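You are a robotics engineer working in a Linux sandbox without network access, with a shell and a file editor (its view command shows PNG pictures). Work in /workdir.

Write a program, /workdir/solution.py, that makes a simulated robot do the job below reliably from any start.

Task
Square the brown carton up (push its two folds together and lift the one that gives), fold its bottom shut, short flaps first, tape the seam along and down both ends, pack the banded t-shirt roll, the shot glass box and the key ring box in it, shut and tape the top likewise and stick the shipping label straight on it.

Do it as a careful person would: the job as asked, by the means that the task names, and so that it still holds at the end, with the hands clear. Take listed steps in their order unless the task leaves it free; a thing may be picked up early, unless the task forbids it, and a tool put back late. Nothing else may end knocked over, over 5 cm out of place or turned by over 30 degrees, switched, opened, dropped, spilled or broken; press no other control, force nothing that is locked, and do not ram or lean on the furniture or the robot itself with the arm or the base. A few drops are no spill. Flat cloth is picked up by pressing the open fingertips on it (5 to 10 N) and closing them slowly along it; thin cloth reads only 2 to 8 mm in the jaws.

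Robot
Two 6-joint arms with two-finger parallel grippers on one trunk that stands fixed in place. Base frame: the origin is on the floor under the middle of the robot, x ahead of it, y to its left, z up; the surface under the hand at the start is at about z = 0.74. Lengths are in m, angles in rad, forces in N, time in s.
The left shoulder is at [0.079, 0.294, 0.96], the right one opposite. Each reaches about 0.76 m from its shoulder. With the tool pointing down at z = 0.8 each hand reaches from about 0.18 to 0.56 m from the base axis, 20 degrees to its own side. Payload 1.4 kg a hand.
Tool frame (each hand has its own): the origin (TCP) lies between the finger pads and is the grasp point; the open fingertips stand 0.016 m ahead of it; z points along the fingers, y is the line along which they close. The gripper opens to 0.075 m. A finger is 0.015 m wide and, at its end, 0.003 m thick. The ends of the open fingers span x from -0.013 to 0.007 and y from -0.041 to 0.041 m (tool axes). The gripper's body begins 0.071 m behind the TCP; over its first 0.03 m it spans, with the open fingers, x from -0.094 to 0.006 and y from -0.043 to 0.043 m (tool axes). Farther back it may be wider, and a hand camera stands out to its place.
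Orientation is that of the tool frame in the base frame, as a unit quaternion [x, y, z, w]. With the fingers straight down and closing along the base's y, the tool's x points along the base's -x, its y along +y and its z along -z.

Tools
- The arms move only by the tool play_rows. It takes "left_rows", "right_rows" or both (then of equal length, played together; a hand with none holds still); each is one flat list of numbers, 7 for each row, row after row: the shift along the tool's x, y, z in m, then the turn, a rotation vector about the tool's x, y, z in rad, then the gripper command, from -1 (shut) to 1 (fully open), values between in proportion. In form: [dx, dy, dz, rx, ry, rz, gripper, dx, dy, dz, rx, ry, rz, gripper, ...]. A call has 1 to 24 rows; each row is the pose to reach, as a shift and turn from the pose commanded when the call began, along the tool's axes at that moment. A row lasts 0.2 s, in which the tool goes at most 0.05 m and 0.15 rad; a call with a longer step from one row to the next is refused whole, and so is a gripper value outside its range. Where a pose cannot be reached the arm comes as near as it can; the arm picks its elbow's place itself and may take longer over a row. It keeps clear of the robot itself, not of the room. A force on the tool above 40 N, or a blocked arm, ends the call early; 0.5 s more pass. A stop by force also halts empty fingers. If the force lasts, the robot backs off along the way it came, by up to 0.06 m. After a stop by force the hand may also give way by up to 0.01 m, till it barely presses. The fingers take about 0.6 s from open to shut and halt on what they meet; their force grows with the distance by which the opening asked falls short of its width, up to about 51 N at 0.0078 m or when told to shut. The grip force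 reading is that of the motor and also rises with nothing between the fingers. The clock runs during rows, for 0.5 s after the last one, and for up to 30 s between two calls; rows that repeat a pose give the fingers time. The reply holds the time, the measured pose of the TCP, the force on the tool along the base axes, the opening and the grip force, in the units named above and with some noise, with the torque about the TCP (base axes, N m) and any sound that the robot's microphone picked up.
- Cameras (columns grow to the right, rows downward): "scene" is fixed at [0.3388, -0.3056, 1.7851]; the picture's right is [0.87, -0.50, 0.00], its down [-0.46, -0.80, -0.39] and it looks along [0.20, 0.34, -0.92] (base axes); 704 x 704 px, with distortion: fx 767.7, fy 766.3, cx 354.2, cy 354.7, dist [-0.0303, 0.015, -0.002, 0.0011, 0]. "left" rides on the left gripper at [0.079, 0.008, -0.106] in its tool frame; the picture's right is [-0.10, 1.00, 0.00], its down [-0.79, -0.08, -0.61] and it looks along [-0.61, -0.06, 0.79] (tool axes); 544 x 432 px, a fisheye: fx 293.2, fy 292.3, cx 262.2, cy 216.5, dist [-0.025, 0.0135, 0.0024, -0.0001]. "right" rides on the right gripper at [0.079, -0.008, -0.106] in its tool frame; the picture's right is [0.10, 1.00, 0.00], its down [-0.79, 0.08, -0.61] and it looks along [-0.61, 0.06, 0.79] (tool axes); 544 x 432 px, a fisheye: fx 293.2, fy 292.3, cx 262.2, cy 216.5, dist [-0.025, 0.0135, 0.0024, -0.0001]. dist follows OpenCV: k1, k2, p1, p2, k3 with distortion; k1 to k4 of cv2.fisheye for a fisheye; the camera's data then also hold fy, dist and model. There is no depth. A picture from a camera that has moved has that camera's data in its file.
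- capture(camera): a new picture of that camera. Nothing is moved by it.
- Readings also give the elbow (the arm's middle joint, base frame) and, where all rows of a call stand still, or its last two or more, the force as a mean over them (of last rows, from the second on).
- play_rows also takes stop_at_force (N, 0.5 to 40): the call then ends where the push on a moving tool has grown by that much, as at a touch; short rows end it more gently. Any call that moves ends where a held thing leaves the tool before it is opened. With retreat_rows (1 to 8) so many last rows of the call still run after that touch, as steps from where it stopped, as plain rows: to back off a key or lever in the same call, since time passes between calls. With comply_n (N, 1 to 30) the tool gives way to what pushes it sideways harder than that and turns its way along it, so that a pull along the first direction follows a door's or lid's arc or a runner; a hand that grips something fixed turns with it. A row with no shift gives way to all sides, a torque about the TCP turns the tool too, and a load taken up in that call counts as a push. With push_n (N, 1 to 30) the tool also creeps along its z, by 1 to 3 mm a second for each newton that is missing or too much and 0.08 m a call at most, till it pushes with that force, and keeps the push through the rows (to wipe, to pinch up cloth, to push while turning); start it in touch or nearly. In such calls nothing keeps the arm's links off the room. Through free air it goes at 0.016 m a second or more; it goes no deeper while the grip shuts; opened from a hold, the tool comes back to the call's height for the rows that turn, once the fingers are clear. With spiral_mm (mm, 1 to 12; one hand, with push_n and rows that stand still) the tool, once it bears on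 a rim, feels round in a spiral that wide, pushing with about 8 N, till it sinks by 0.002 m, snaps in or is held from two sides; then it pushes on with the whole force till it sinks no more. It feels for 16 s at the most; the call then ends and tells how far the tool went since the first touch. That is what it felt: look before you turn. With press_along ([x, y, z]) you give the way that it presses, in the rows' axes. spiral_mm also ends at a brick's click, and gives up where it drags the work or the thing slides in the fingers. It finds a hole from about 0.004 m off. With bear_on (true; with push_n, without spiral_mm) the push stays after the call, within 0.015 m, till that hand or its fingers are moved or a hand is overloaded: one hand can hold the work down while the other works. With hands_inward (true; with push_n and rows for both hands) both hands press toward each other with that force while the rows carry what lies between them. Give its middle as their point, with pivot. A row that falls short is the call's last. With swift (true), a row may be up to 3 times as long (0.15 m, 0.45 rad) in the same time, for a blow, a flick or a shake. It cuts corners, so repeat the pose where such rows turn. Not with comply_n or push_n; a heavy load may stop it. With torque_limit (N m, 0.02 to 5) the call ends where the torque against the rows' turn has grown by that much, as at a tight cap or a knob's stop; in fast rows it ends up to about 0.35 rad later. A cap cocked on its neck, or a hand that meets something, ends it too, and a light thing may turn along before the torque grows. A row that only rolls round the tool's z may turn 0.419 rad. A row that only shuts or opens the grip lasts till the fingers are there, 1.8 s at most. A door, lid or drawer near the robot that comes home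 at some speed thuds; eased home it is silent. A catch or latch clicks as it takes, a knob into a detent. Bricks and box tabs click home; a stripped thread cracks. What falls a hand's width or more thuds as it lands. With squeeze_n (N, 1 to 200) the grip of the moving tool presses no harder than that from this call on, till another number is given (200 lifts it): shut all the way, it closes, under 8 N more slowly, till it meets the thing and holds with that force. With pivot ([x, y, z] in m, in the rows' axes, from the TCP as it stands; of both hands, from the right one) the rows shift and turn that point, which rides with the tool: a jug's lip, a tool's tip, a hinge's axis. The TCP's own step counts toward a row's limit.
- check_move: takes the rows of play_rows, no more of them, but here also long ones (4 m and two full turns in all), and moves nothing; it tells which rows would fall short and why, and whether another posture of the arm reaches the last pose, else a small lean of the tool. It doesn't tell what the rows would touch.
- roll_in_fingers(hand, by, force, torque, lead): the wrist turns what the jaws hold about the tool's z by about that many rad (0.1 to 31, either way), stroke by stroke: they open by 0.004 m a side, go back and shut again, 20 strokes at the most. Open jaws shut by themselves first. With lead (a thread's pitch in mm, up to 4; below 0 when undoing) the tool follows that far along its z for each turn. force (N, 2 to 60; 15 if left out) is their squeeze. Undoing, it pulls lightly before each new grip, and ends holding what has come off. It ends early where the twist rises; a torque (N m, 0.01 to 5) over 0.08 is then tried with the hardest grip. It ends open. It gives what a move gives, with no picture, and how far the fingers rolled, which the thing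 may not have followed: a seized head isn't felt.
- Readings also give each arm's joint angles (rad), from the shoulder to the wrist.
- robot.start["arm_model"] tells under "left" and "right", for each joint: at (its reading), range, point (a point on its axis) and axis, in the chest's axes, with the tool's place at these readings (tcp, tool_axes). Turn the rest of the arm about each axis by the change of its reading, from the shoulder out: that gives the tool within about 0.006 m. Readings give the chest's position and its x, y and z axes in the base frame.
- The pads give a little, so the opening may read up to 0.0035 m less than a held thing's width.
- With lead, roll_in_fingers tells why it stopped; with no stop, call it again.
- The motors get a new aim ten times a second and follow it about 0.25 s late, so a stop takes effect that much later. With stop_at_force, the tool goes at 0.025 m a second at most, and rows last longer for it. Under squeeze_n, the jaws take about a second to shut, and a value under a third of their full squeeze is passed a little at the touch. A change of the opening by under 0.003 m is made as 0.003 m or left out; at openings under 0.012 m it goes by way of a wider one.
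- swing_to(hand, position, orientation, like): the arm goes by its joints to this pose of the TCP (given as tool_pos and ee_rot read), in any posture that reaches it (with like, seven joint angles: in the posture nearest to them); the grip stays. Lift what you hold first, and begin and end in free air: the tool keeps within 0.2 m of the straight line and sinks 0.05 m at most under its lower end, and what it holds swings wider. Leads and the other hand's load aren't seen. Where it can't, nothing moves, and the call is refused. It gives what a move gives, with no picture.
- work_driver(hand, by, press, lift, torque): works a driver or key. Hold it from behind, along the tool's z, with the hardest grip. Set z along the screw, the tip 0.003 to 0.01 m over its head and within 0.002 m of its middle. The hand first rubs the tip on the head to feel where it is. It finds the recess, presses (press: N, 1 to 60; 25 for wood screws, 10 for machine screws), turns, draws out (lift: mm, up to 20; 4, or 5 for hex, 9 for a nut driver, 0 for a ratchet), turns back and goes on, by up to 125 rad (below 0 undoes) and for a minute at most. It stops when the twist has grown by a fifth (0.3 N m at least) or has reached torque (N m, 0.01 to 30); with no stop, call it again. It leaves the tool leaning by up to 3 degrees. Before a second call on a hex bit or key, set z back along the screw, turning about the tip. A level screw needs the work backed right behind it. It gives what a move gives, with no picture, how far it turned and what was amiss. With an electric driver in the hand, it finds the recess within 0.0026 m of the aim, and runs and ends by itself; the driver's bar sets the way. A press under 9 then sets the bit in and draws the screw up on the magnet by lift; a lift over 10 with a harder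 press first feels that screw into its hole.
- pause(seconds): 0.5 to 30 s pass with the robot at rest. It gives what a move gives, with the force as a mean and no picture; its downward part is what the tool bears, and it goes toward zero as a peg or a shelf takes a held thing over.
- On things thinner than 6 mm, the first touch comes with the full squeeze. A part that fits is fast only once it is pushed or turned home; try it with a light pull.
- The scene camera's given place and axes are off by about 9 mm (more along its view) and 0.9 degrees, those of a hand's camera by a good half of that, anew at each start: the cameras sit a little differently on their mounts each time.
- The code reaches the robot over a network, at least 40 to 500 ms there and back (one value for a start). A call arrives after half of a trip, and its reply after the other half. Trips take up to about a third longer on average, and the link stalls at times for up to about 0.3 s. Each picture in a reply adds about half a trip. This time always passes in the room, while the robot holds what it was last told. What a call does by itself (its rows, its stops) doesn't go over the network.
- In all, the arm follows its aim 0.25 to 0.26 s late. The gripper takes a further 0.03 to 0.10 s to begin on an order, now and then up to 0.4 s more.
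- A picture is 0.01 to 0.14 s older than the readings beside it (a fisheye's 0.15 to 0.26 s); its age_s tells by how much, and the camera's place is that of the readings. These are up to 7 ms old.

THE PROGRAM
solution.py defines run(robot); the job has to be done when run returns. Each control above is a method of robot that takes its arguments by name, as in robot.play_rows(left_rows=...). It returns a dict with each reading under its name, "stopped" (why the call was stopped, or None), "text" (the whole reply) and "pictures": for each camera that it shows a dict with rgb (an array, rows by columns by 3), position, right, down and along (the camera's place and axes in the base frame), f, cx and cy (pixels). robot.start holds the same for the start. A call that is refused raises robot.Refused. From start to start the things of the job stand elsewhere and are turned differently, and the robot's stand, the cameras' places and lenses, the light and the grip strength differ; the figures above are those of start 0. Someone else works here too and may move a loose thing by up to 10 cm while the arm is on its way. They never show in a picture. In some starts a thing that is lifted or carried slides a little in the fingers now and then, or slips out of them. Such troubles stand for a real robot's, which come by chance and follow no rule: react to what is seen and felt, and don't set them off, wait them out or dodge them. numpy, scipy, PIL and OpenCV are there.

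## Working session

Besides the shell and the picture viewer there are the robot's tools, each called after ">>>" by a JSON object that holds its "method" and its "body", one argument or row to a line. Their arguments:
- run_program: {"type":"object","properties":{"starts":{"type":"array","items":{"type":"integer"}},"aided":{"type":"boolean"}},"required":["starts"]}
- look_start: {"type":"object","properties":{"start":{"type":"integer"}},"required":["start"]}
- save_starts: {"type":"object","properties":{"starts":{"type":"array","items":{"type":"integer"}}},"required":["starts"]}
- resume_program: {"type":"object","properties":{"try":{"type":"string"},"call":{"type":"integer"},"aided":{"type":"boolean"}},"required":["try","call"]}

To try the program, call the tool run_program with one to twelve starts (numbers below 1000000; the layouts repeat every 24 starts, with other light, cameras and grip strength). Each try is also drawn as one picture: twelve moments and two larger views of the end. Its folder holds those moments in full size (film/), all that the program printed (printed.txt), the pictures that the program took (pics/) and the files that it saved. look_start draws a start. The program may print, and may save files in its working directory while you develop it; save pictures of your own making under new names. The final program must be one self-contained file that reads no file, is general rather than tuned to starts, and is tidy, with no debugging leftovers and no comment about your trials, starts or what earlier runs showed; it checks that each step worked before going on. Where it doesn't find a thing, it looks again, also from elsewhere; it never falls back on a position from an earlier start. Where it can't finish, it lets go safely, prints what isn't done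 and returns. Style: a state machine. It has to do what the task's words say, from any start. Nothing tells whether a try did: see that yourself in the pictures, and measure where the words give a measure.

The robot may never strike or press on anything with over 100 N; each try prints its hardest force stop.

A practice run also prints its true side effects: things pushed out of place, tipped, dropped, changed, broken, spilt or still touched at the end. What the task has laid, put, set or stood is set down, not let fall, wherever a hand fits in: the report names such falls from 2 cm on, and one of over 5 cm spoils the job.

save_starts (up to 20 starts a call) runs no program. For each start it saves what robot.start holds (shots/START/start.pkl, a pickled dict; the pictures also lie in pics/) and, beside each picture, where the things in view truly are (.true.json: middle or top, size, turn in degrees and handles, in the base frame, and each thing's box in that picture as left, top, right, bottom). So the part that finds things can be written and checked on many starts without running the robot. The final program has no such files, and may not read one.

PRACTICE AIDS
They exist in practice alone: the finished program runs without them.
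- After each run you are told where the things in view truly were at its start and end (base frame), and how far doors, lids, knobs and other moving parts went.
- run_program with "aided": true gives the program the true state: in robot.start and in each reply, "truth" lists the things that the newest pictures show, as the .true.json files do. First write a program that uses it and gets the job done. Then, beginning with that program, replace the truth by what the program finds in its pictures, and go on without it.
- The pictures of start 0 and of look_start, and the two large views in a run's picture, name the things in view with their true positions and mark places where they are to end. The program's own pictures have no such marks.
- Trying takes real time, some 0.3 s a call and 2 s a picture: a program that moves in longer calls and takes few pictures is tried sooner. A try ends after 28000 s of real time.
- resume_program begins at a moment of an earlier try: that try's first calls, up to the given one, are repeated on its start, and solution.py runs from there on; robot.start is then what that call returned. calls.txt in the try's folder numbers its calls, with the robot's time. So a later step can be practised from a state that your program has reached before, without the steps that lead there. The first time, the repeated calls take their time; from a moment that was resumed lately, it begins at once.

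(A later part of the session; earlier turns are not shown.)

```bash
cd /workdir; sed -n 286,572p src/8_job.py
```

```text
            options = itertools.product(range(-50, 51, 10), (0, 180), (0, -10, 10, -18, 18), (0, -0.022, 0.022))
            return top_grip(good.grip_height, *choose(arm, poses, options, self.room(name), tool,
                                                      lambda lean, flip, tilt, along: 0.004 * abs(lean) + 0.012 * abs(tilt) + 4 * abs(along)))

        place = self.find(name)
        packable = max(ease(arm, [place @ grip, raised(place @ grip, 0.07)], room, tool) for grip in packing) > 0.15
        if not packable or room.distances(box_points(thing_boxes(name, place)[0], 4)).min() < 0.025:
            grip = self.pick_up(name, arm, grip_for)
            spots = grid(np.arange(0.24, 0.62, 0.02), arm.side * np.arange(0.18, 0.6, 0.02), np.arange(-180, 180, 15))
            liked = level(0.27, arm.side * 0.32, TABLE, 0 if grip[0, 0] < 0 else 180)
            self.set_down(arm, self.free_spot(name, spots, liked, arm, [[grip], packing], room))
        self.to_park.pop(0)
        return "park"

    def opening_room(self, flat, room):
        """How much room the hands and the walls have if the flat carton is opened where it is (1 for a comfortable amount)."""
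        C = crease_frame(flat)
        pins = [pin_pose(C, -0.139, 0.025, 33), pin_pose(C, -0.12, -0.012)]
        spades = [spade_pose(C, 0, 0.172), spade_pose(C, 5, 0.18), spade_pose(C, 5, 0.175, -0.03), spade_pose(C, 140, along=-0.03)]
        hand = room.clearances(self.right, self.right.solve(spades)[0], hand_balls(SPADE_JAWS))[:, 1 + len(STAND):].min()
        walls = np.vstack([box_points(flat.boxes()[0], 8), apply(C, grid(np.linspace(-0.125, 0.125, 8), [0.26], [0.05]))])
        return min(self.left.reach(pins).min() / 0.2, self.right.reach(spades).min() / 0.2, hand / 0.02 + 0.5, room.distances(walls).min() / 0.025)

    def slide_flat(self, goal):
        """One stroke of two pressing fingertips that takes the flat carton toward a goal, by 50 degrees at most."""
        yaw = yaw_of(self.carton.frame)
        turn = wrapped(yaw_of(goal) - yaw)
        stroke = turn / np.ceil(max(abs(turn), 1) / 50)
        start, end = level(*self.carton.frame[:2, 3], TABLE, yaw), level(*goal[:2, 3], TABLE, yaw + stroke)
        room, outline = self.room(CARTON), grid(np.linspace(-0.18, 0.18, 9), np.linspace(-0.125, 0.125, 7), [0.005])

        def way_by(dx, dy, late):
            middle = level(*(start[:2, 3] + end[:2, 3]) / 2 + [dx, dy], TABLE, yaw + late * stroke)
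            last = end if stroke == turn else moved(end, [dx, dy, 0])
            return [blend(A, B, t) for A, B in ((start, middle), (middle, last)) for t in (0.34, 0.67, 1)]

        def cost(option):
            points = np.array([apply(T, outline) for T in way_by(*option)])
            clear = np.minimum(room.distances(points).min((1, 2)), points[..., 0].min(1) - 0.165)
            return np.hypot(*option[:2]) + 0.02 * abs(option[2] - 0.5) + 5 * np.maximum(0.012 - clear, 0).sum()

        way = way_by(*min(itertools.product((0, -0.02, 0.02, 0.04), np.arange(-0.06, 0.061, 0.02), (0.5, 0.1, 0.9)), key=cost))

        def finger_way(arm):
            def poses(lean, swing):
                outward = arm.side * heading(90 - yaw - stroke / 2 + swing)
                spot = outward / np.abs(outward[:2] / [0.15, 0.1]).max()
                return [tip(apply(T, spot), axes_zx([sin(lean), -0.25 * arm.side, -cos(lean)], -X)) for T in (start, *way)]

            options = grid(range(-10, 41, 5), range(-30, 31, 10))
            return poses(*choose(arm, poses, options, room, hand_balls(0), lambda lean, swing: 0.004 * (abs(lean) + abs(swing))))

        fingers = {arm: finger_way(arm) for arm in self.arms}
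        for arm, poses in fingers.items():
            self.travel(arm, raised(poses[0], 0.045), 0.0)
        self.rig.go({arm: [raised(poses[0], 0.006)] * 2 for arm, poses in fingers.items()}, step=0.008, hold=1,
                    push=dict.fromkeys(self.arms, [ORIGIN, -5 * UP]))
        fingers = {arm: np.array([moved(T, (arm.at - poses[0])[:3, 3]) for T in poses]) for arm, poses in fingers.items()}
        self.rig.go({arm: poses[1:] for arm, poses in fingers.items()}, step=0.012, hold=1,
                    push={arm: 2 * unit(np.diff(poses[:, :3, 3], axis=0) + 1e-6) - 5 * UP for arm, poses in fingers.items()})
        for _ in range(2):
            lags = {arm: (poses[-1] - arm.at)[:3, 3] * [1, 1, 0] for arm, poses in fingers.items()}
            note("lags", [(1000 * lag).round() for lag in lags.values()])
            self.rig.go({arm: moved(arm.goal, np.clip(lag, -0.012, 0.012)) for arm, lag in lags.items()}, step=0.006)
        self.rig.go({arm: [arm.at, raised(arm.at, 0.045)] for arm in self.arms}, step=0.02, push=dict.fromkeys(self.arms, ORIGIN))
        self.carton = lying(*way[-1][:2, 3], yaw_of(way[-1]), FLAT_SHEAR)

    def place_flat(self):
        """Slides the flat carton to where it can be opened, with its bottom end toward the robot."""
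        for _ in range(8):
            carton = self.find_carton()
            if carton.standing:
                return "fetch_gun"
            if carton.shear < 78:
                return "square_up" if carton.shear > 15 else "stand_up"
            now, *rooms = np.minimum([self.opening_room(flat, self.room(CARTON)) for flat in (carton, *FLATS)], 1.3)
            note("opening room", now, max(rooms))
            if now > min(max(rooms) - 0.35, 0.8) and 53 < yaw_of(carton.frame) < 92:
                return "prise"
            self.slide_flat(FLATS[np.argmax([room - np.dot(apart(flat.frame, carton.frame), (1, 0.003)) for flat, room in zip(FLATS, rooms)])].frame)
        raise Trouble("the flat carton does not follow the fingers")

    def prise(self):
        """Pins the lowest flap by the ledge that juts out, then pushes the right fold toward the left one and lifts it."""
        left, right, C = self.left, self.right, crease_frame(self.carton)
        feel = {left: pin_pose(C, -0.139, 0), right: spade_pose(C, 0, 0.172)}
        for arm, jaws in zip(self.arms, (0.0, SPADE_JAWS)):
            self.travel(arm, raised(feel[arm], 0.025), jaws, 0.015)
        self.rig.go({arm: raised(T, -0.007) for arm, T in feel.items()}, step=0.003, hold=1)
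        floor = {arm: arm.at[2, 3] - T[2, 3] for arm, T in feel.items()}
        hover = {left: raised(feel[left], floor[left] + 0.004), right: raised(feel[right], floor[right] + 0.002)}
        self.rig.go(hover, step=0.005)
        for arm, T in hover.items():
            arm.settle(T, 2)
        left.move(moved(left.goal, 0.018 * C[:3, 0]), step=0.003)
        note("slid", left.at[2, 3] - feel[left][2, 3] - floor[left])
        ledge = moved(left.goal, 0.003 * C[:3, 0] - 0.005 * UP)
        left.move([ledge, ledge], [ORIGIN, 3 * C[:3, 0] - 12 * UP], step=0.003, hold=1)
        note("ledge", left.at[2, 3] - feel[left][2, 3] - floor[left], list(floor.values()), apply(inv(C) @ left.at, FINGERTIP))
        if left.at[2, 3] - feel[left][2, 3] - floor[left] > 0.0048:
            raise Trouble("the fingers have missed the ledge")

        def spade(angle):
            return raised(spade_pose(C, angle), (floor[right] + 0.001) * cos(angle))

        right.move(spade(0), step=0.004)
        right.move([spade(a) for a in range(2, 25, 2)])
        note("lag", right.at[:3, 3] - right.goal[:3, 3])
        if right.goal[2, 3] - right.at[2, 3] < 0.007:
            raise Trouble("the fold rises without the walls opening")
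        right.move([spade(a) for a in range(26, 47, 2)], hold=2)
        check("up")
        right.move([spade(a) for a in range(40, 4, -5)] + [spade_pose(C, 5, 0.18)], step=0.02)
        self.unpin()
        self.carton = lying(*apply(C, [0.005, HALF_LONG - HALF_WIDE * sin(77), 0])[:2], yaw_of(C) + 90, 77.0)
        check("prised")
        return "square_up"

    def unpin(self):
        self.left.move([self.left.at, raised(backed(self.left.at, 0.03), 0.005)], ORIGIN, step=0.01)

    def square_up(self):
        """Pins the lowest flap further in and takes the walls well past square, from where they spring back to it."""
        left, right, C = self.left, self.right, crease_frame(self.carton)
        risen = np.clip(82 - self.carton.shear, 3, 50)

        def spade(angle, radius=None):
            return spade_pose(C, angle, radius, -0.03)

        self.travel(left, pin_pose(C, -0.139, 0.025, 33), 0.0, 0.015)
        self.travel(right, spade(risen, 0.177), SPADE_JAWS, 0.015)
        pin = pin_pose(C, -0.111, 0, 33)
        left.move([pin_pose(C, -0.135, 0.013, 33), raised(pin, 0.013), pin, pin], [ORIGIN] * 3 + [-15 * UP], step=0.005, hold=1)
        note("pin", left.at[2, 3] - pin[2, 3])
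        right.move(spade(risen), step=0.01)
        right.move([spade(a) for a in np.linspace(risen, 140, 30)], hold=4)
        check("over")
        right.move([spade(a) for a in range(135, 54, -10)] + [spade(45, 0.16)])
        self.unpin()
        self.carton = lying(*apply(C, [0, HALF_LONG, 0])[:2], yaw_of(C) + 90, 4.0)
        if abs(self.find_carton().shear) > 15:
            raise Trouble("the carton has not stayed square")
        return "stand_up"

    def stand_up(self):
        """Takes the tube by its upper bottom flap and stands it up, bottom upward."""
        right, carton = self.right, self.carton
        goal = carton.at(level(*LATCH_SPOT[:2], TABLE + 0.125, LATCH_SPOT[2]))

        def way(along, lean, flip, askew):
            poses = []
            for t, lift in ((0, 0), (0, 0.06), (0.25, 0.075), (0.5, 0.075), (0.75, 0.06), (1, 0.03), (1, 0)):
                flap = carton.at(raised(blend(carton.frame, goal.frame, t), lift)).flap(3, 0)
                poses.append(pinch_pose(flap, along, lean, flip, 0.054, askew + t * (5 - askew)))
            return [backed(poses[0], 0.055), *poses, backed(poses[-1], 0.05)]

        options = itertools.product(np.arange(-0.025, 0.051, 0.0125), range(20, 51, 5), (1, -1), (10, 14, 18, 22))
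        best = choose(right, way, options, self.room(CARTON), hand_balls(0.02),
                      lambda along, lean, flip, askew: 2 * abs(along) + 0.002 * lean + 0.012 * askew)
        note("stand", best)
        before, grip, *lifted, down, after = way(*best)
        self.rest(self.left)
        self.travel(right, before, 0.06, 0.015)
        right.move(grip, step=0.015)
        if right.grip(0) < 0.0012:
            raise Trouble("the flap is not in the jaws")
        right.move(lifted, step=0.025, turn=5)
        right.move(down, step=0.01, hold=1)
        right.grip(0.04)
        right.move(after)
        self.carton = goal
        if not self.find_carton().standing:
            raise Trouble("the carton does not stand")
        self.steps_done = 1
        return "fetch_gun"

    def move_gun(self, goal):
        """Carries the gun to a place, with a change of grip on the way if no one grip suits both ends."""
        left, room, grips = self.left, self.room(GUN), [carry_grip(lean) for lean in range(0, 61, 5)]

        def eases(place):
            poses = [[T, backed(T, 0.065), raised(T, 0.06)] for T in place @ grips]
            return np.minimum(ease(left, poses, room, hand_balls(0.03)), 0.35) - 0.002 * np.arange(len(grips))

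        for _ in range(4):
            place, stop = self.find(GUN), goal
            if near(place, goal, 0.02, 8):
                return
            here, there = eases(place), eases(goal)
            if np.minimum(here, there).max() < min(0.2, here.max() - 0.05, there.max() - 0.05):
                spots = grid(np.arange(0.42, 0.6, 0.015), np.arange(0.2, 0.37, 0.015), np.arange(0, 71, 10))
                stop = self.free_spot(GUN, spots, blend(place, goal, 0.5), left, [[grips[np.argmax(end)]] for end in (here, there)], room)
            self.pick_up(GUN, left, lambda T: grips[np.argmax(np.minimum(eases(T), eases(stop)))])
            self.set_down(left, stop)
        raise Trouble("the tape gun does not get to its place")

    def fetch_gun(self):
        """Lays the tape gun where the left hand can take it the way that taping needs."""
        self.move_gun(self.gun_stand)
        return "close"

    def close(self):
        """Looks how far the flaps at the upper end are folded."""
        short = min(self.find_carton().flaps[k] for k in SHORT_FLAPS)
        return "fold_short" if short < 40 else "latch" if short < 75 else "shut_long"

    def open_long(self):
        """After a setback: bends the long flaps back out if they lean into the short flaps' way."""
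        flaps = self.find_carton().flaps
        for k in LONG_FLAPS:
            if flaps[k] > 4 and min(flaps[i] for i in SHORT_FLAPS) < 75:
                self.fold(max(self.arms, key=lambda arm: len(self.pinches(arm, k, LATCH_SPOT))), k, LATCH_SPOT, -20 - 0.4 * flaps[k])
        return "close"

    def at_spot(self, spot, distance=0.016, angle=4.5):
        return near(self.carton.frame, level(spot[0], spot[1], self.carton.frame[2, 3], spot[2]), distance, angle)

    def slid_to(self, spot):
        return self.carton if self.at_spot(spot) else self.carton.at(level(spot[0], spot[1], self.carton.frame[2, 3], spot[2]))

    def pinches(self, arm, k, spot, by_end=False):
        """The pinches (along, lean, flip) on a flap that a hand can reach, both now and with the carton at a spot."""
        span = 0.08 if k in LONG_FLAPS else 0.03
        options = grid([-0.093], range(54, 71, 4), [1]) if by_end else grid(np.linspace(-span, span, 5), range(-50, 51, 10), (1, -1))
        poses = np.array([[pinch_pose(carton.flap(k), *option) for carton in (self.carton, self.slid_to(spot))] for option in options])
        return options[arm.reach(np.hstack([poses, poses @ pose(-0.045 * UP)])).min(1) > 0.08]

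    def fold(self, arm, k, spot, angle=None):
        """Pinches a flap, slides the carton by it to a spot, and breaks its crease by bending it to the angle.
        If that flap is out of reach, the carton is first fetched by another."""
        by_end = k in LONG_FLAPS and (angle or 0) > 0
        if not len(self.pinches(arm, k, spot, by_end)) and not self.at_spot(LATCH_SPOT):
            others = [(len(self.pinches(hand, i, LATCH_SPOT)), hand, i) for hand in self.arms for i in range(4) if self.carton.flaps[i] < 50]
            count, hand, i = max(others, key=lambda other: other[0], default=(0, arm, k))
            if count:
                self.fold(hand, i, LATCH_SPOT)
        here, there, options = self.carton, self.slid_to(spot), self.pinches(arm, k, spot, by_end)
        if not len(options):
            raise Trouble(f"the {arm.name} hand cannot reach the flap")
        now = here.flaps[k]
        last = now if angle is None else angle

        def poses(*option):
            first, *later = (pinch_pose(flap, *option) for flap in (here.flap(k), there.flap(k), there.flap(k, last)))
            return [backed(first, 0.045), first, *later]

        room = Room(self.room(CARTON).boxes + there.boxes(k), self.clutter)
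        grip = choose(arm, lambda *o: poses(*o)[2:], options, room, hand_balls(0.004), lambda along, lean, flip: 0.001 * abs(lean) + 0.5 * abs(along))
        note("fold", arm.name, k, grip)
        self.rest(arm.other)
        self.travel(arm, poses(*grip)[0], 0.05, 0.015)
        arm.move(poses(*grip)[1], step=0.02)
        if arm.grip(0) < 0.0012:
            raise Trouble("the flap is not in the jaws")
        if there is not here:
            way = [raised(pinch_pose(here.at(blend(here.frame, there.frame, t)).flap(k), *grip), 0.004) for t in (0.25, 0.5, 0.75, 1)]
            arm.move(way, step=0.02, turn=4.5)
            arm.settle(way[-1])
            self.carton = there
        if angle is not None:
            arm.move([pinch_pose(there.flap(k, a), *grip) for a in np.linspace(now, angle, 9)[1:]], hold=2)
            blocked = not 0.0012 < arm.opening < 0.014
            last = now if blocked else max(now, angle / 2) if angle > 0 else angle / 4
            arm.move([pinch_pose(there.flap(k, a), *grip) for a in np.linspace(angle, last, 4)[1:]])
            if blocked:
                raise Trouble("the flap does not give")
        arm.grip(0.04)
        arm.move(backed(pinch_pose(there.flap(k, last), *grip), 0.05))
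        self.carton = there.folded(k, last)
        self.find_carton()

    def fold_short(self):
        """Breaks the creases of the short flaps and sweeps both in past square, so that they stay half shut."""
        for k in SHORT_FLAPS:
            if self.carton.flaps[k] < 15:
                self.fold(self.left, k, LATCH_SPOT, 50)
        if not self.at_spot(LATCH_SPOT):
            self.fold(self.right, 3, LATCH_SPOT)
        carton = self.carton

        def fingers(arm, angles):
            s, k = arm.side, 0 if arm is self.left else 2
            axes = [rot(X, -7.5 - 2.5 * s) @ axes_zx([-s * sin(22 - 0.07 * a), 0, -cos(22 - 0.07 * a)], Y) for a in angles]
            return [tip(on_flap(carton, k, a, 0.025 * s), carton.frame[:3, :3] @ R) for a, R in zip(angles, axes)]

        for arm in self.arms:
```

```bash
cd /workdir; sed -n 80,140p runs/113_start247/log.txt | cut -c1-220; echo ======; grep -n "TROUBLE" runs/113_start111/log.txt | cut -c1-200
```

```text
stand (np.float64(0.0), 35, 1, 14)
  #211 scene find_carton None (20.4s)
  #213 scene find_carton None (20.6s)
  #215 left find_carton c [0.369 0.061 0.865] yaw 72.6 up 1.00 shear 11 flaps [-1.  2. -4. -4.] | off [ 4.2 -0.8 -1.3] -0.4 shear -0 flaps [-2.  2. -4. -3.] (2.0s)
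== fetch_gun #215 t=509
  #216 scene find_thing tape gun [0.463 0.256 0.769] yaw -4.6 (0.4s)
  #218 left still_there tape gun 0.83 [-1.5 -0.7  2.7]
  #228 scene find_thing tape gun [0.547 0.25  0.769] yaw 77.6 (0.5s)
== close #228 t=536
  #230 scene find_carton None (21.4s)
  #231 scene find_carton None (21.2s)
  #233 left find_carton c [0.369 0.061 0.865] yaw 72.5 up 1.00 shear 11 flaps [-1.  2. -4. -4.] | off [ 4.3 -1.1 -1.3] -0.6 shear -0 flaps [-2.  2. -4. -2.] (1.9s)
  #235 scene find_carton None (21.9s)
  #236 scene find_carton None (21.3s)
  #238 left find_carton c [0.369 0.061 0.865] yaw 72.5 up 1.00 shear 11 flaps [-1.  2. -4. -4.] | off [ 4.2 -1.  -1.3] -0.6 shear -0 flaps [-2.  2. -4. -3.] (1.8s)
== fold_short #238 t=645
fold left 0 [  0.015 -10.     -1.   ]
  #249 scene find_carton None (15.1s)
  #251 scene find_carton None (16.3s)
  #253 left find_carton c [0.364 0.061 0.865] yaw 69.4 up 1.00 shear 7 flaps [23.  0. -3. -4.] | off [ 4.2 -2.2 -1.3] -0.5 shear -1 flaps [ 0.  2. -3. -2.] (2.1s)
fold left 2 [-0.03 20.    1.  ]
  #263 scene find_carton None (13.9s)
  #265 scene find_carton None (15.4s)
  #267 left find_carton c [0.368 0.059 0.865] yaw 67.6 up 1.00 shear 6 flaps [23.  0. 20. -3.] | off [ 4.1 -1.8 -1.3] -0.8 shear -0 flaps [ 0.  2. -2. -2.] (1.9s)
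fold right 3 [ 0. 40.  1.]
  #277 scene find_carton None (15.3s)
  #279 scene find_carton None (16.5s)
  #281 left find_carton c [0.375 0.057 0.865] yaw 71.1 up 1.00 shear 7 flaps [22.  1. 20. -3.] | off [ 4.1 -1.7 -1.3] -1.1 shear -0 flaps [-0.  2. -2. -1.] (2.0s)
  check swept #285 c [0.399 0.115 0.866] yaw 71.8 up 1.00 shear 9 flaps [22. -1. 22. -2.] 
  #289 scene find_carton None (21.5s)
  #291 scene find_carton None (19.5s)
  #293 left find_carton None (13.5s)
  #295 left find_carton None (11.7s)
  #297 left find_carton None (10.9s)
  #299 left find_carton None (11.9s)
  #301 left find_carton None (10.4s)
  #303 left find_carton None (1.1s)
  #305 left find_carton None (0.0s)
  #307 left find_carton None (9.9s)
  #309 left find_carton None (0.0s)
  #311 left find_carton None (0.0s)
  #314 right find_carton None (12.6s)
  #316 right find_carton None (10.4s)
  #318 right find_carton None (11.9s)
  #320 right find_carton None (7.5s)
  #322 right find_carton None (11.2s)
  #324 right find_carton None (12.0s)
  #326 right find_carton None (0.0s)
  #328 right find_carton None (0.0s)
  #330 right find_carton None (0.0s)
  #332 right find_carton None (0.0s)
** TROUBLE fold_short #333 the carton is not to be seen ['fold_short:1975', '<genexpr>:1975', 'find_carton:1310']
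== open_long #339 t=1120
  #341 scene find_carton None (16.8s)
  #343 scene find_carton None (18.0s)
  #345 left find_carton None (13.1s)
  #347 left find_carton None (14.0s)
  #349 left find_carton None (14.7s)
  #351 left find_carton None (16.1s)
  #353 left find_carton None (13.5s)
  #355 left find_carton None (0.9s)
======
74:** TROUBLE latch #211 stopped in row 13 (right hand): the held thing left the tool; the commanded pose is now the measured one ['latch:2021', '<genexpr>:2021', 'find_carton:1310']
98:** TROUBLE open_long #263 the carton is not to be seen ['open_long:1892', 'find_carton:1310', 'search:1298']
124:** TROUBLE close #315 the carton is not to be seen ['close:1887', '<genexpr>:1887', 'find_carton:1310']
148:** TROUBLE close #367 the carton is not to be seen ['close:1887', '<genexpr>:1887', 'find_carton:1310']
172:** TROUBLE close #419 the carton is not to be seen ['close:1887', '<genexpr>:1887', 'find_carton:1310']
196:** TROUBLE close #471 the carton is not to be seen ['close:1887', '<genexpr>:1887', 'find_carton:1310']
```

```bash
cd /workdir; sed -n 50,76p runs/113_start111/log.txt | cut -c1-220; cat dev/pic; ls runs/113_start247 runs/113_start247/pics | head -60; grep -n "^#28[0-9]\|#28[0-9]" runs/113_start247/moves.txt | cut -c1-260
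```

```text
== fetch_gun #142 t=281
  #143 scene find_thing tape gun [0.573 0.267 0.769] yaw -4.4 (0.5s)
  #145 left still_there tape gun 0.73 [-11.4   4.9   0.1]
  #146 scene still_there tape gun -1.0 None
  #148 scene find_thing tape gun [0.572 0.268 0.769] yaw -4.5 (0.5s)
  #159 scene find_thing tape gun [0.533 0.269 0.769] yaw 80.0 (0.5s)
== close #159 t=319
  #160 scene find_carton c [0.372 0.072 0.865] yaw 73.9 up 1.00 shear 17 flaps [-4. -1.  3. -1.] | off [ 0.2 -3.2 -1.2] -0.1 shear 0 flaps [-4. -1.  3.  5.] (6.2s)
  #161 scene find_carton c [0.372 0.072 0.865] yaw 73.9 up 1.00 shear 17 flaps [-4. -1.  3. -2.] | off [ 0.2 -3.2 -1.2] -0.1 shear 0 flaps [-4. -1.  3. -0.] (6.1s)
== fold_short #161 t=319
fold left 0 [ -0.015 -20.     -1.   ]
  #170 scene find_carton c [0.356 0.077 0.865] yaw 64.6 up 1.00 shear 8 flaps [21.  0.  1. -5.] | off [-3.2  1.6 -1.2] -0.2 shear 0 flaps [-1.  2.  1. -3.] (5.8s)
fold left 2 [-0.03 20.    1.  ]
  #181 scene find_carton c [0.377 0.057 0.865] yaw 71.9 up 1.00 shear 7 flaps [21. -3. 24. -1.] | off [ 0.8 -1.5 -1.1] 0.0 shear -1 flaps [-0. -1.  3.  4.] (6.0s)
  check swept #185 c [0.378 0.057 0.866] yaw 71.3 up 1.00 shear 3 flaps [93. -2. 89. -2.] 
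  #189 scene find_carton c [0.377 0.057 0.865] yaw 71.3 up 1.00 shear 3 flaps [50. -3. 50. -1.] | off [ 1.4  0.2 -1.2] -0.5 shear -1 flaps [ 2. -1.  4. -0.] (2.8s)
  #190 scene find_carton c [0.377 0.057 0.865] yaw 71.3 up 1.00 shear 3 flaps [50. -3. 50. -1.] | off [ 1.5  0.2 -1.2] -0.5 shear -1 flaps [ 2. -1.  4.  0.] (2.5s)
== latch #190 t=397
lean 76
  check skid #193 c [0.388 0.055 0.866] yaw 73.2 up 1.00 shear 3 flaps [64. -2. 45. -2.] 
  check bent #198 c [0.404 0.06  0.872] yaw 82.2 up 0.99 shear 1 flaps [66.  5. 48. -2.] 
  check finger #202 c [0.4   0.069 0.87 ] yaw 87.9 up 0.99 shear 1 flaps [66.  5. 48. -2.] 
  check pressed #206 c [0.405 0.048 0.866] yaw 90.3 up 1.00 shear 0 flaps [67.  4. 46. -2.] 
   >> #209 stopped in row 13 (right hand): the held thing left the tool; the commanded pose is now the measured one
** TROUBLE latch #211 stopped in row 13 (right hand): the held thing left the tool; the commanded pose is now the measured one ['latch:2021', '<genexpr>:2021', 'find_carton:1310']
== open_long #217 t=452
  #218 scene find_carton None (18.6s)
#!/usr/bin/env python3
# pic run cols scale call... -> tmp/a.png ; scene pictures are cropped to the work area
import sys
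exec(open('/workdir/dev/lib.py').read())
run=sys.argv[1]; d=[x for x in glob.glob('/workdir/runs/%03d_*'%int(run.split(':')[0])) if ':' not in run or x.endswith('start'+run.split(':')[1])][0]
R={r['n']:r for r in records(d) if r['kind']=='view'}; ims=[]; sc=float(sys.argv[3])
for n in sys.argv[4:]:
    r=R[int(n)]; v=view_of(r); im=v.rgb
    if r['camera']=='scene':
        c=r['carton']; u=v.project(c[1][:3,3] if c else [0.42,0.03,0.8]).astype(int); h=int(globals().get('H',150))
        im=im[max(u[1]-h,0):u[1]+h,max(u[0]-h,0):u[0]+h]
    else: im=cv2.resize(im[::-1,::-1],None,fx=0.6,fy=0.6,interpolation=cv2.INTER_AREA)
    ims.append(label_im(cv2.resize(im,None,fx=sc,fy=sc,interpolation=cv2.INTER_CUBIC),n))
sheet('a',ims,int(sys.argv[2]),0.8)
runs/113_start247:
calls.txt
ck_0000_calibrate.pkl
ck_0055_survey.pkl
ck_0093_park.pkl
ck_0120_park.pkl
ck_0132_park.pkl
ck_0143_park.pkl
ck_0160_park.pkl
ck_0160_place_flat.pkl
ck_0172_prise.pkl
ck_0188_square_up.pkl
ck_0200_stand_up.pkl
ck_0215_fetch_gun.pkl
ck_0228_close.pkl
ck_0238_fold_short.pkl
ck_0339_open_long.pkl
ck_0391_close.pkl
ck_0443_close.pkl
ck_0495_close.pkl
ck_0547_close.pkl
film
film.png
log.txt
moves.txt
pics
printed.txt
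solution.py
views.pkl

runs/113_start247/pics:
000_left.json
000_left.png
000_right.json
000_right.png
000_scene.json
000_scene.png
004_scene.json
004_scene.png
009_left.json
009_left.png
013_left.json
013_left.png
017_left.json
017_left.png
021_left.json
021_left.png
025_left.json
025_left.png
028_left.json
028_left.png
032_left.json
032_left.png
035_left.json
035_left.png
041_right.json
041_right.png
045_right.json
045_right.png
049_right.json
207:#280 fold_short 1961 l 21 at [ 318  103 1041] F [ 0  1 -1] q [ 0.69 -0.19  0.    1.8   0.89  1.56 -0.04] gap 0.0746
208:#282 fold_short 1970 l 6 at [382 169 997] F [-1  0  2] q [ 0.22  0.24  0.    1.51  1.18  1.13 -0.16] gap 0.0
209:#283 fold_short 1970 r 16 at [315 -39 984] F [-1  0  0] q [0.64 0.1  0.   1.75 0.92 1.42 1.  ] gap 0.0
210:#284 fold_short 1971 l 22 at [363 122 921] F [-1  0 -1] q [0.43 0.23 0.   1.8  0.82 1.31 0.05] gap 0.0
211:#284 fold_short 1971 r 22 at [342  17 927] F [ 0 -1  4] q [0.73 0.4  0.   1.57 0.87 1.51 1.08] gap 0.0
212:#286 fold_short 1973 l 7 at [374 147 980] F [-4  0 -2] q [ 0.31  0.22  0.    1.59  1.08  1.22 -0.06] gap 0.0
213:#286 fold_short 1973 r 7 at [329  -9 975] F [4 3 2] q [0.69 0.23 0.   1.61 0.94 1.46 1.05] gap 0.0
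214:#287 fold_short 1975 l 21 at [  35  539 1001] F [0 1 1] q [-1.75 -0.23  0.    1.93  1.08  1.55 -0.05] gap 0.0
215:#288 fold_short 1975 r 10 at [ 304 -299  999] F [1 1 1] q [ 0.   -0.22  0.    1.93  1.12  1.57  0.03] gap 0.0
```

```bash
cd /workdir; cat src/7_bench.py
```

```text
# ------------------------------------------------------------------------------------------------ looking and handling

Held = namedtuple("Held", "name grip home")
WHOLE_TABLE = grid(np.linspace(0.22, 0.72, 11), np.linspace(-0.42, 0.52, 19), [TABLE + 0.02])
LOOKOUTS = grid((0.32, 0.46, 0.6), (-0.36, -0.18, 0, 0.18, 0.36), [TABLE + 0.02])


def aside_pose(arm, azimuth):
    """A hand drawn in near its shoulder, swung outward by the azimuth."""
    axes = rot(UP, arm.side * azimuth)
    return pose(arm.base + axes @ [0.24, 0, 0.04], axes @ axes_zx([0.3, 0, -1], -X))


def carried(name, grip):
    """The load of a thing that is held by the given grip."""
    back = inv(grip)
    if name == GUN:
        balls = np.column_stack([apply(back, GUN_BALLS[:, :3]), GUN_BALLS[:, 3]])
        return Load(balls, GUN_WEIGHT, apply(back, GUN_MIDDLE), apply(back, ROLLER))
    length, width, height = GOODS[name].size
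    centres = apply(back, grid([(width - length) / 2, 0, (length - width) / 2], [0], [height / 2]))
    return Load(np.column_stack([centres, [0.03] * 3]), 1.0, centres[1])


def jaws_for(name):
    return 0.06 if name == GUN else GOODS[name].size[1] + 0.02


class Bench:
    """What is known of the things on the table, and the ways to find them, take them and put them down."""

    def __init__(self, robot):
        self.rig = Rig(robot)
        self.eyes = Eyes(self.rig)
        self.arms = self.left, self.right = self.rig.arms
        self.carton, self.places, self.clutter, self.view = None, {}, np.zeros(MAP_SHAPE), None

    def room(self, *skip):
        skip += tuple(arm.held.name for arm in self.arms if arm.held)
        boxes = [b for name, T in self.places.items() if name not in skip for b in thing_boxes(name, T)]
        return Room(boxes + (self.carton.boxes() if self.carton and CARTON not in skip else []), self.clutter)

    def travel(self, arm, goal, width=None, margin=0.02):
        arm.travel(goal, self.room(), width, margin)

    def rest(self, arm, azimuth=0):
        if not near(arm.goal, aside_pose(arm, azimuth), 0.02, 8):
            self.travel(arm, aside_pose(arm, azimuth), margin=0.015)

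    def swing_out(self, arm, points=WHOLE_TABLE, liked=55, allowed=0.0):
        """Rests an arm where it hides the least of the points from the scene camera."""
        def cost(azimuth):
            return max(self.eyes.hidden(points, arm, aside_pose(arm, azimuth)), allowed) + 0.0002 * abs(azimuth - liked)

        self.rest(arm, min((a for a in (-15, 0, 20, 40, 55, 70, 85, 100, 115) if a > liked - 20), key=cost))

    def clear_view(self, points, arms, allowed=0.03):
        for arm in arms:
            if self.eyes.hidden(points, arm) > allowed:
                self.swing_out(arm, points, 0, allowed)

    def peer(self, arm, target):
        """A picture of a place from a hand's camera."""
        def eye(turn, pitch, distance):
            way = heading(arm.bearing(target) + turn)
            along = way * cos(pitch) - UP * sin(pitch)
            return [tip(target - distance * along, axes_zx(along, -way - UP) @ rot(Y, 18), CAMERA_IN_TOOL)]

        options = itertools.product((0, -25, 25), (40, 55, 70, 85, 100), (0.25, 0.3, 0.35))
        best = choose(arm, eye, options, replace(self.room(), other_arm=arm.other.shape()), hand_balls(WIDE_OPEN),
                      lambda turn, pitch, distance: 0.002 * (abs(turn) + abs(pitch - 80)))
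        self.travel(arm, eye(*best)[0], WIDE_OPEN)
        return self.eyes.hand(arm)

    def views(self, points, arms):
        """Views of some points: from above, then with the arms swung right out, then from the hands' cameras."""
        if self.eyes.last.outside(points).mean() < 0.5:
            self.clear_view(points, arms)
            yield self.eyes.scene()
            for arm in arms:
                self.swing_out(arm, points)
            yield self.eyes.scene()
        middle = points.mean(0)
        lookouts = LOOKOUTS[np.argsort(np.linalg.norm(LOOKOUTS - middle, axis=1))]
        for arm in sorted(arms, key=lambda arm: -arm.side * middle[1]):
            for spot in (middle, *lookouts[arm.side * lookouts[:, 1] >= 0]):
                with suppress(Trouble):
                    yield self.peer(arm, spot)
            self.rest(arm, 20)

    def search(self, what, finder, points, arms=None):
        for view in self.views(points, self.arms if arms is None else arms):
            found = finder(view)
            if found is not None:
                self.view = view
                return found
        raise Trouble(f"the {what} is not to be seen")

    def find(self, name, arms=None):
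        """Finds a loose thing afresh, near where it was last seen."""
        was = self.places[name]
        points = np.vstack([box_points(b, 3) for b in thing_boxes(name, was)])
        self.places[name] = self.search(name, lambda view: find_thing(view, name, was), points, arms)
        return self.places[name]

    def find_carton(self, arms=None, finder=None):
        guess = self.carton
        points = np.vstack([box_points(b, 3) for b in guess.boxes()])
        self.carton = self.search(CARTON, lambda view: (finder or find_carton)(view, guess), points, arms)
        return self.carton

    def approach(self, name, arm, pose_for, width, arms=None):
        """Brings a hand to the pose that `pose_for` gives for a thing's place, and makes sure that the thing is still there."""
        for _ in range(3):
            place = self.places[name]
            self.travel(arm, pose_for(place), width, 0.015)
            if still_there(self.eyes.hand(arm), name, place) or still_there(self.eyes.scene(), name, place):
                return place
            if near(self.find(name, arms), place, 0.005, 4):
                self.travel(arm, pose_for(place), width, 0.015)
                return place
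        raise Trouble(f"the {name} does not stay in its place")

    def pick_up(self, name, arm, grip_for, arms=None):
        """Takes a thing from the table by the grip that `grip_for` gives for its place, and returns that grip."""
        width, squeeze = (HANDLE_WIDTH, 200) if name == GUN else (GOODS[name].size[1], GOODS[name].squeeze)
        place = self.approach(name, arm, lambda T: backed(T @ grip_for(T), 0.065), jaws_for(name), arms)
        grip = grip_for(place)
        arm.move(place @ grip, step=0.02)
        if arm.at[2, 3] - arm.goal[2, 3] > 0.012 or abs(arm.grip(0, squeeze) - width) > 0.006:
            raise Trouble(f"the {name} is not in the jaws")
        arm.held, arm.load = Held(name, grip, place), carried(name, grip)
        arm.move(raised(place @ grip, 0.06), step=0.02)
        if arm.opening < width - 0.008:
            raise Trouble(f"the {name} has slipped out")
        return grip

    def set_down(self, arm, place):
        name, T = arm.held.name, place @ arm.held.grip
        self.travel(arm, raised(T, 0.05))
        arm.move(raised(T, 0.003), step=0.015)
        arm.load = Load()
        arm.move(raised(T, -0.002), hold=1)
        arm.grip(jaws_for(name))
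        arm.held, self.places[name] = None, place
        arm.move(backed(T, 0.065))

    def draw_clear(self, arm):
        """After a setback: lets go of a flap, and draws the hand off whatever it touches."""
        if arm.held and arm.opening < 0.01:
            name, grip, home = arm.held
            self.places[name], arm.held = level(*(arm.at @ inv(grip))[:2, 3], home[2, 3], yaw_of(home)), None
        arm.move(arm.at, ORIGIN)
        if arm.held:
            ways = [moved(arm.at, [0, arm.side * aside, 0.03]) for aside in (0.02, 0)]
        else:
            arm.load = Load()
            arm.grip(max(arm.opening, 0.02))
            ways = [raised(backed(arm.at, back), up) for back, up in ((0.045, 0.015), (0.02, 0.035), (0, 0.04), (0.04, 0))]
        ways = [T for T in ways if arm.reach(T) > 0.03]
        if ways:
            arm.move(ways[0], step=0.015)

    def let_go(self):
        """Draws both hands clear and sets down what they hold."""
        for arm in self.arms:
            with suppress(Trouble):
                self.draw_clear(arm)
        for arm in self.arms:
            if arm.held:
                with suppress(Trouble):
                    self.rest(arm.other)
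                with suppress(Trouble):
                    self.set_down(arm, arm.held.home)

    def free_spot(self, name, spots, liked, arm, grips, room):
        """The place for a thing, of the spots (x, y, yaw), that is clear and near the liked one, and where the hand can
        take it by each kind of grip; `grips` lists for each kind the grips that would do."""
        outline = np.vstack([box_points(b, 4) for b in thing_boxes(name, pose())])
        places = np.array([level(x, y, liked[2, 3], yaw) for x, y, yaw in spots])
        points = outline @ np.swapaxes(places[:, :3, :3], 1, 2) + places[:, None, :3, 3]
        clear = np.minimum(room.distances(points).min((1, 2)), points[..., 0].min(1) - TABLE_EDGE + 0.015)
        cost = 12 * np.maximum(0.025 - clear, 0) + 0.06 * self.eyes.last.outside(points).any(1)
        cost += np.linalg.norm(spots[:, :2] - liked[:2, 3], axis=1) + 0.0005 * np.abs(wrapped(spots[:, 2] - yaw_of(liked)))
        best = np.argsort(cost)[:1500]
        best = best[clear[best] > 0.003]
        if not len(best):
            raise Trouble(f"there is no room for the {name}")
        tool = hand_balls(jaws_for(name))
        eases = np.min([np.max([ease(arm, places[best, None] @ [grip, raised(grip, 0.06), backed(grip, 0.065)], room, tool)
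                                for grip in kind], 0) for kind in grips], 0)
        k = np.argmin(cost[best] + 3 * np.maximum(0.2 - eases, 0))
        note("spot", name, spots[best[k]], round(clear[best[k]], 3), round(eases[k], 2))
        return places[best[k]]
```

```bash
cd /workdir; python3 dev/pic 113:247 4 1.6 277 281 285 289; ls runs/113_start247/film; sed -n 195,216p runs/113_start247/moves.txt | cut -c1-200
```

```text
00_0s.png
01_98s.png
02_285s.png
03_483s.png
04_688s.png
05_862s.png
06_1124s.png
07_1359s.png
08_1677s.png
09_1950s.png
10_2346s.png
11_2457s.png
#264 fold_short 1959 r 9 at [ 199 -498 1001] F [1 0 0] q [-0.96 -0.23  0.    1.93  1.13  1.57  0.02] gap 0.0396
#266 fold_short 1959 l 21 at [ 312  106 1040] F [1 0 0] q [ 0.69 -0.21  0.    1.82  0.89  1.56 -0.04] gap 0.0746
#268 fold_short 1961 l 9 at [ 316  299 1003] F [ 0  1 -1] q [ 0.   -0.24  0.    1.93  1.08  1.55 -0.05] gap 0.0746
#269 fold_short 1961 r 23 at [ 429   -5 1009] F [ 2  1 -1] q [ 0.57  0.4   0.    1.31  0.85  1.15 -0.44] gap 0.0496
#270 fold_short 1961 r 3 at [439  22 981] F [0 0 0] q [ 0.61  0.48  0.    1.32  0.74  1.17 -0.41] gap 0.0496
#271 fold_short 1961 r 5 at [439  22 977] F [-1  0  0] q [ 0.61  0.47  0.    1.33  0.72  1.18 -0.4 ] gap 0.0026
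#272 fold_short 1961 r 4 at [444  27 979] F [-4 -2 -2] q [ 0.61  0.54  0.    1.22  0.81  1.14 -0.49] gap 0.0026
#273 fold_short 1961 r 1 at [444  29 981] F [-3 -2 -2] q [ 0.61  0.54  0.    1.21  0.82  1.14 -0.48] gap 0.0026
#274 fold_short 1961 r 5 at [445  30 985] F [-2 -2 -1] q [ 0.61  0.55  0.    1.18  0.84  1.14 -0.49] gap 0.0396
#275 fold_short 1961 r 2 at [ 438   -1 1015] F [ 0  2 -2] q [ 0.56  0.47  0.    1.18  0.94  1.1  -0.54] gap 0.0396
#276 fold_short 1961 l 15 at [  35  538 1001] F [0 4 3] q [-1.74 -0.23  0.    1.93  1.08  1.55 -0.05] gap 0.0746
#278 fold_short 1961 r 21 at [ 202 -497 1000] F [ 1 -1  0] q [-0.96 -0.22  0.    1.93  1.13  1.56  0.03] gap 0.0396
#280 fold_short 1961 l 21 at [ 318  103 1041] F [ 0  1 -1] q [ 0.69 -0.19  0.    1.8   0.89  1.56 -0.04] gap 0.0746
#282 fold_short 1970 l 6 at [382 169 997] F [-1  0  2] q [ 0.22  0.24  0.    1.51  1.18  1.13 -0.16] gap 0.0
#283 fold_short 1970 r 16 at [315 -39 984] F [-1  0  0] q [0.64 0.1  0.   1.75 0.92 1.42 1.  ] gap 0.0
#284 fold_short 1971 l 22 at [363 122 921] F [-1  0 -1] q [0.43 0.23 0.   1.8  0.82 1.31 0.05] gap 0.0
#284 fold_short 1971 r 22 at [342  17 927] F [ 0 -1  4] q [0.73 0.4  0.   1.57 0.87 1.51 1.08] gap 0.0
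#286 fold_short 1973 l 7 at [374 147 980] F [-4  0 -2] q [ 0.31  0.22  0.    1.59  1.08  1.22 -0.06] gap 0.0
#286 fold_short 1973 r 7 at [329  -9 975] F [4 3 2] q [0.69 0.23 0.   1.61 0.94 1.46 1.05] gap 0.0
#287 fold_short 1975 l 21 at [  35  539 1001] F [0 1 1] q [-1.75 -0.23  0.    1.93  1.08  1.55 -0.05] gap 0.0
#288 fold_short 1975 r 10 at [ 304 -299  999] F [1 1 1] q [ 0.   -0.22  0.    1.93  1.12  1.57  0.03] gap 0.0
#290 fold_short 1975 r 9 at [ 200 -496 1000] F [0 1 0] q [-0.96 -0.23  0.    1.93  1.13  1.57  0.03] gap 0.0
```

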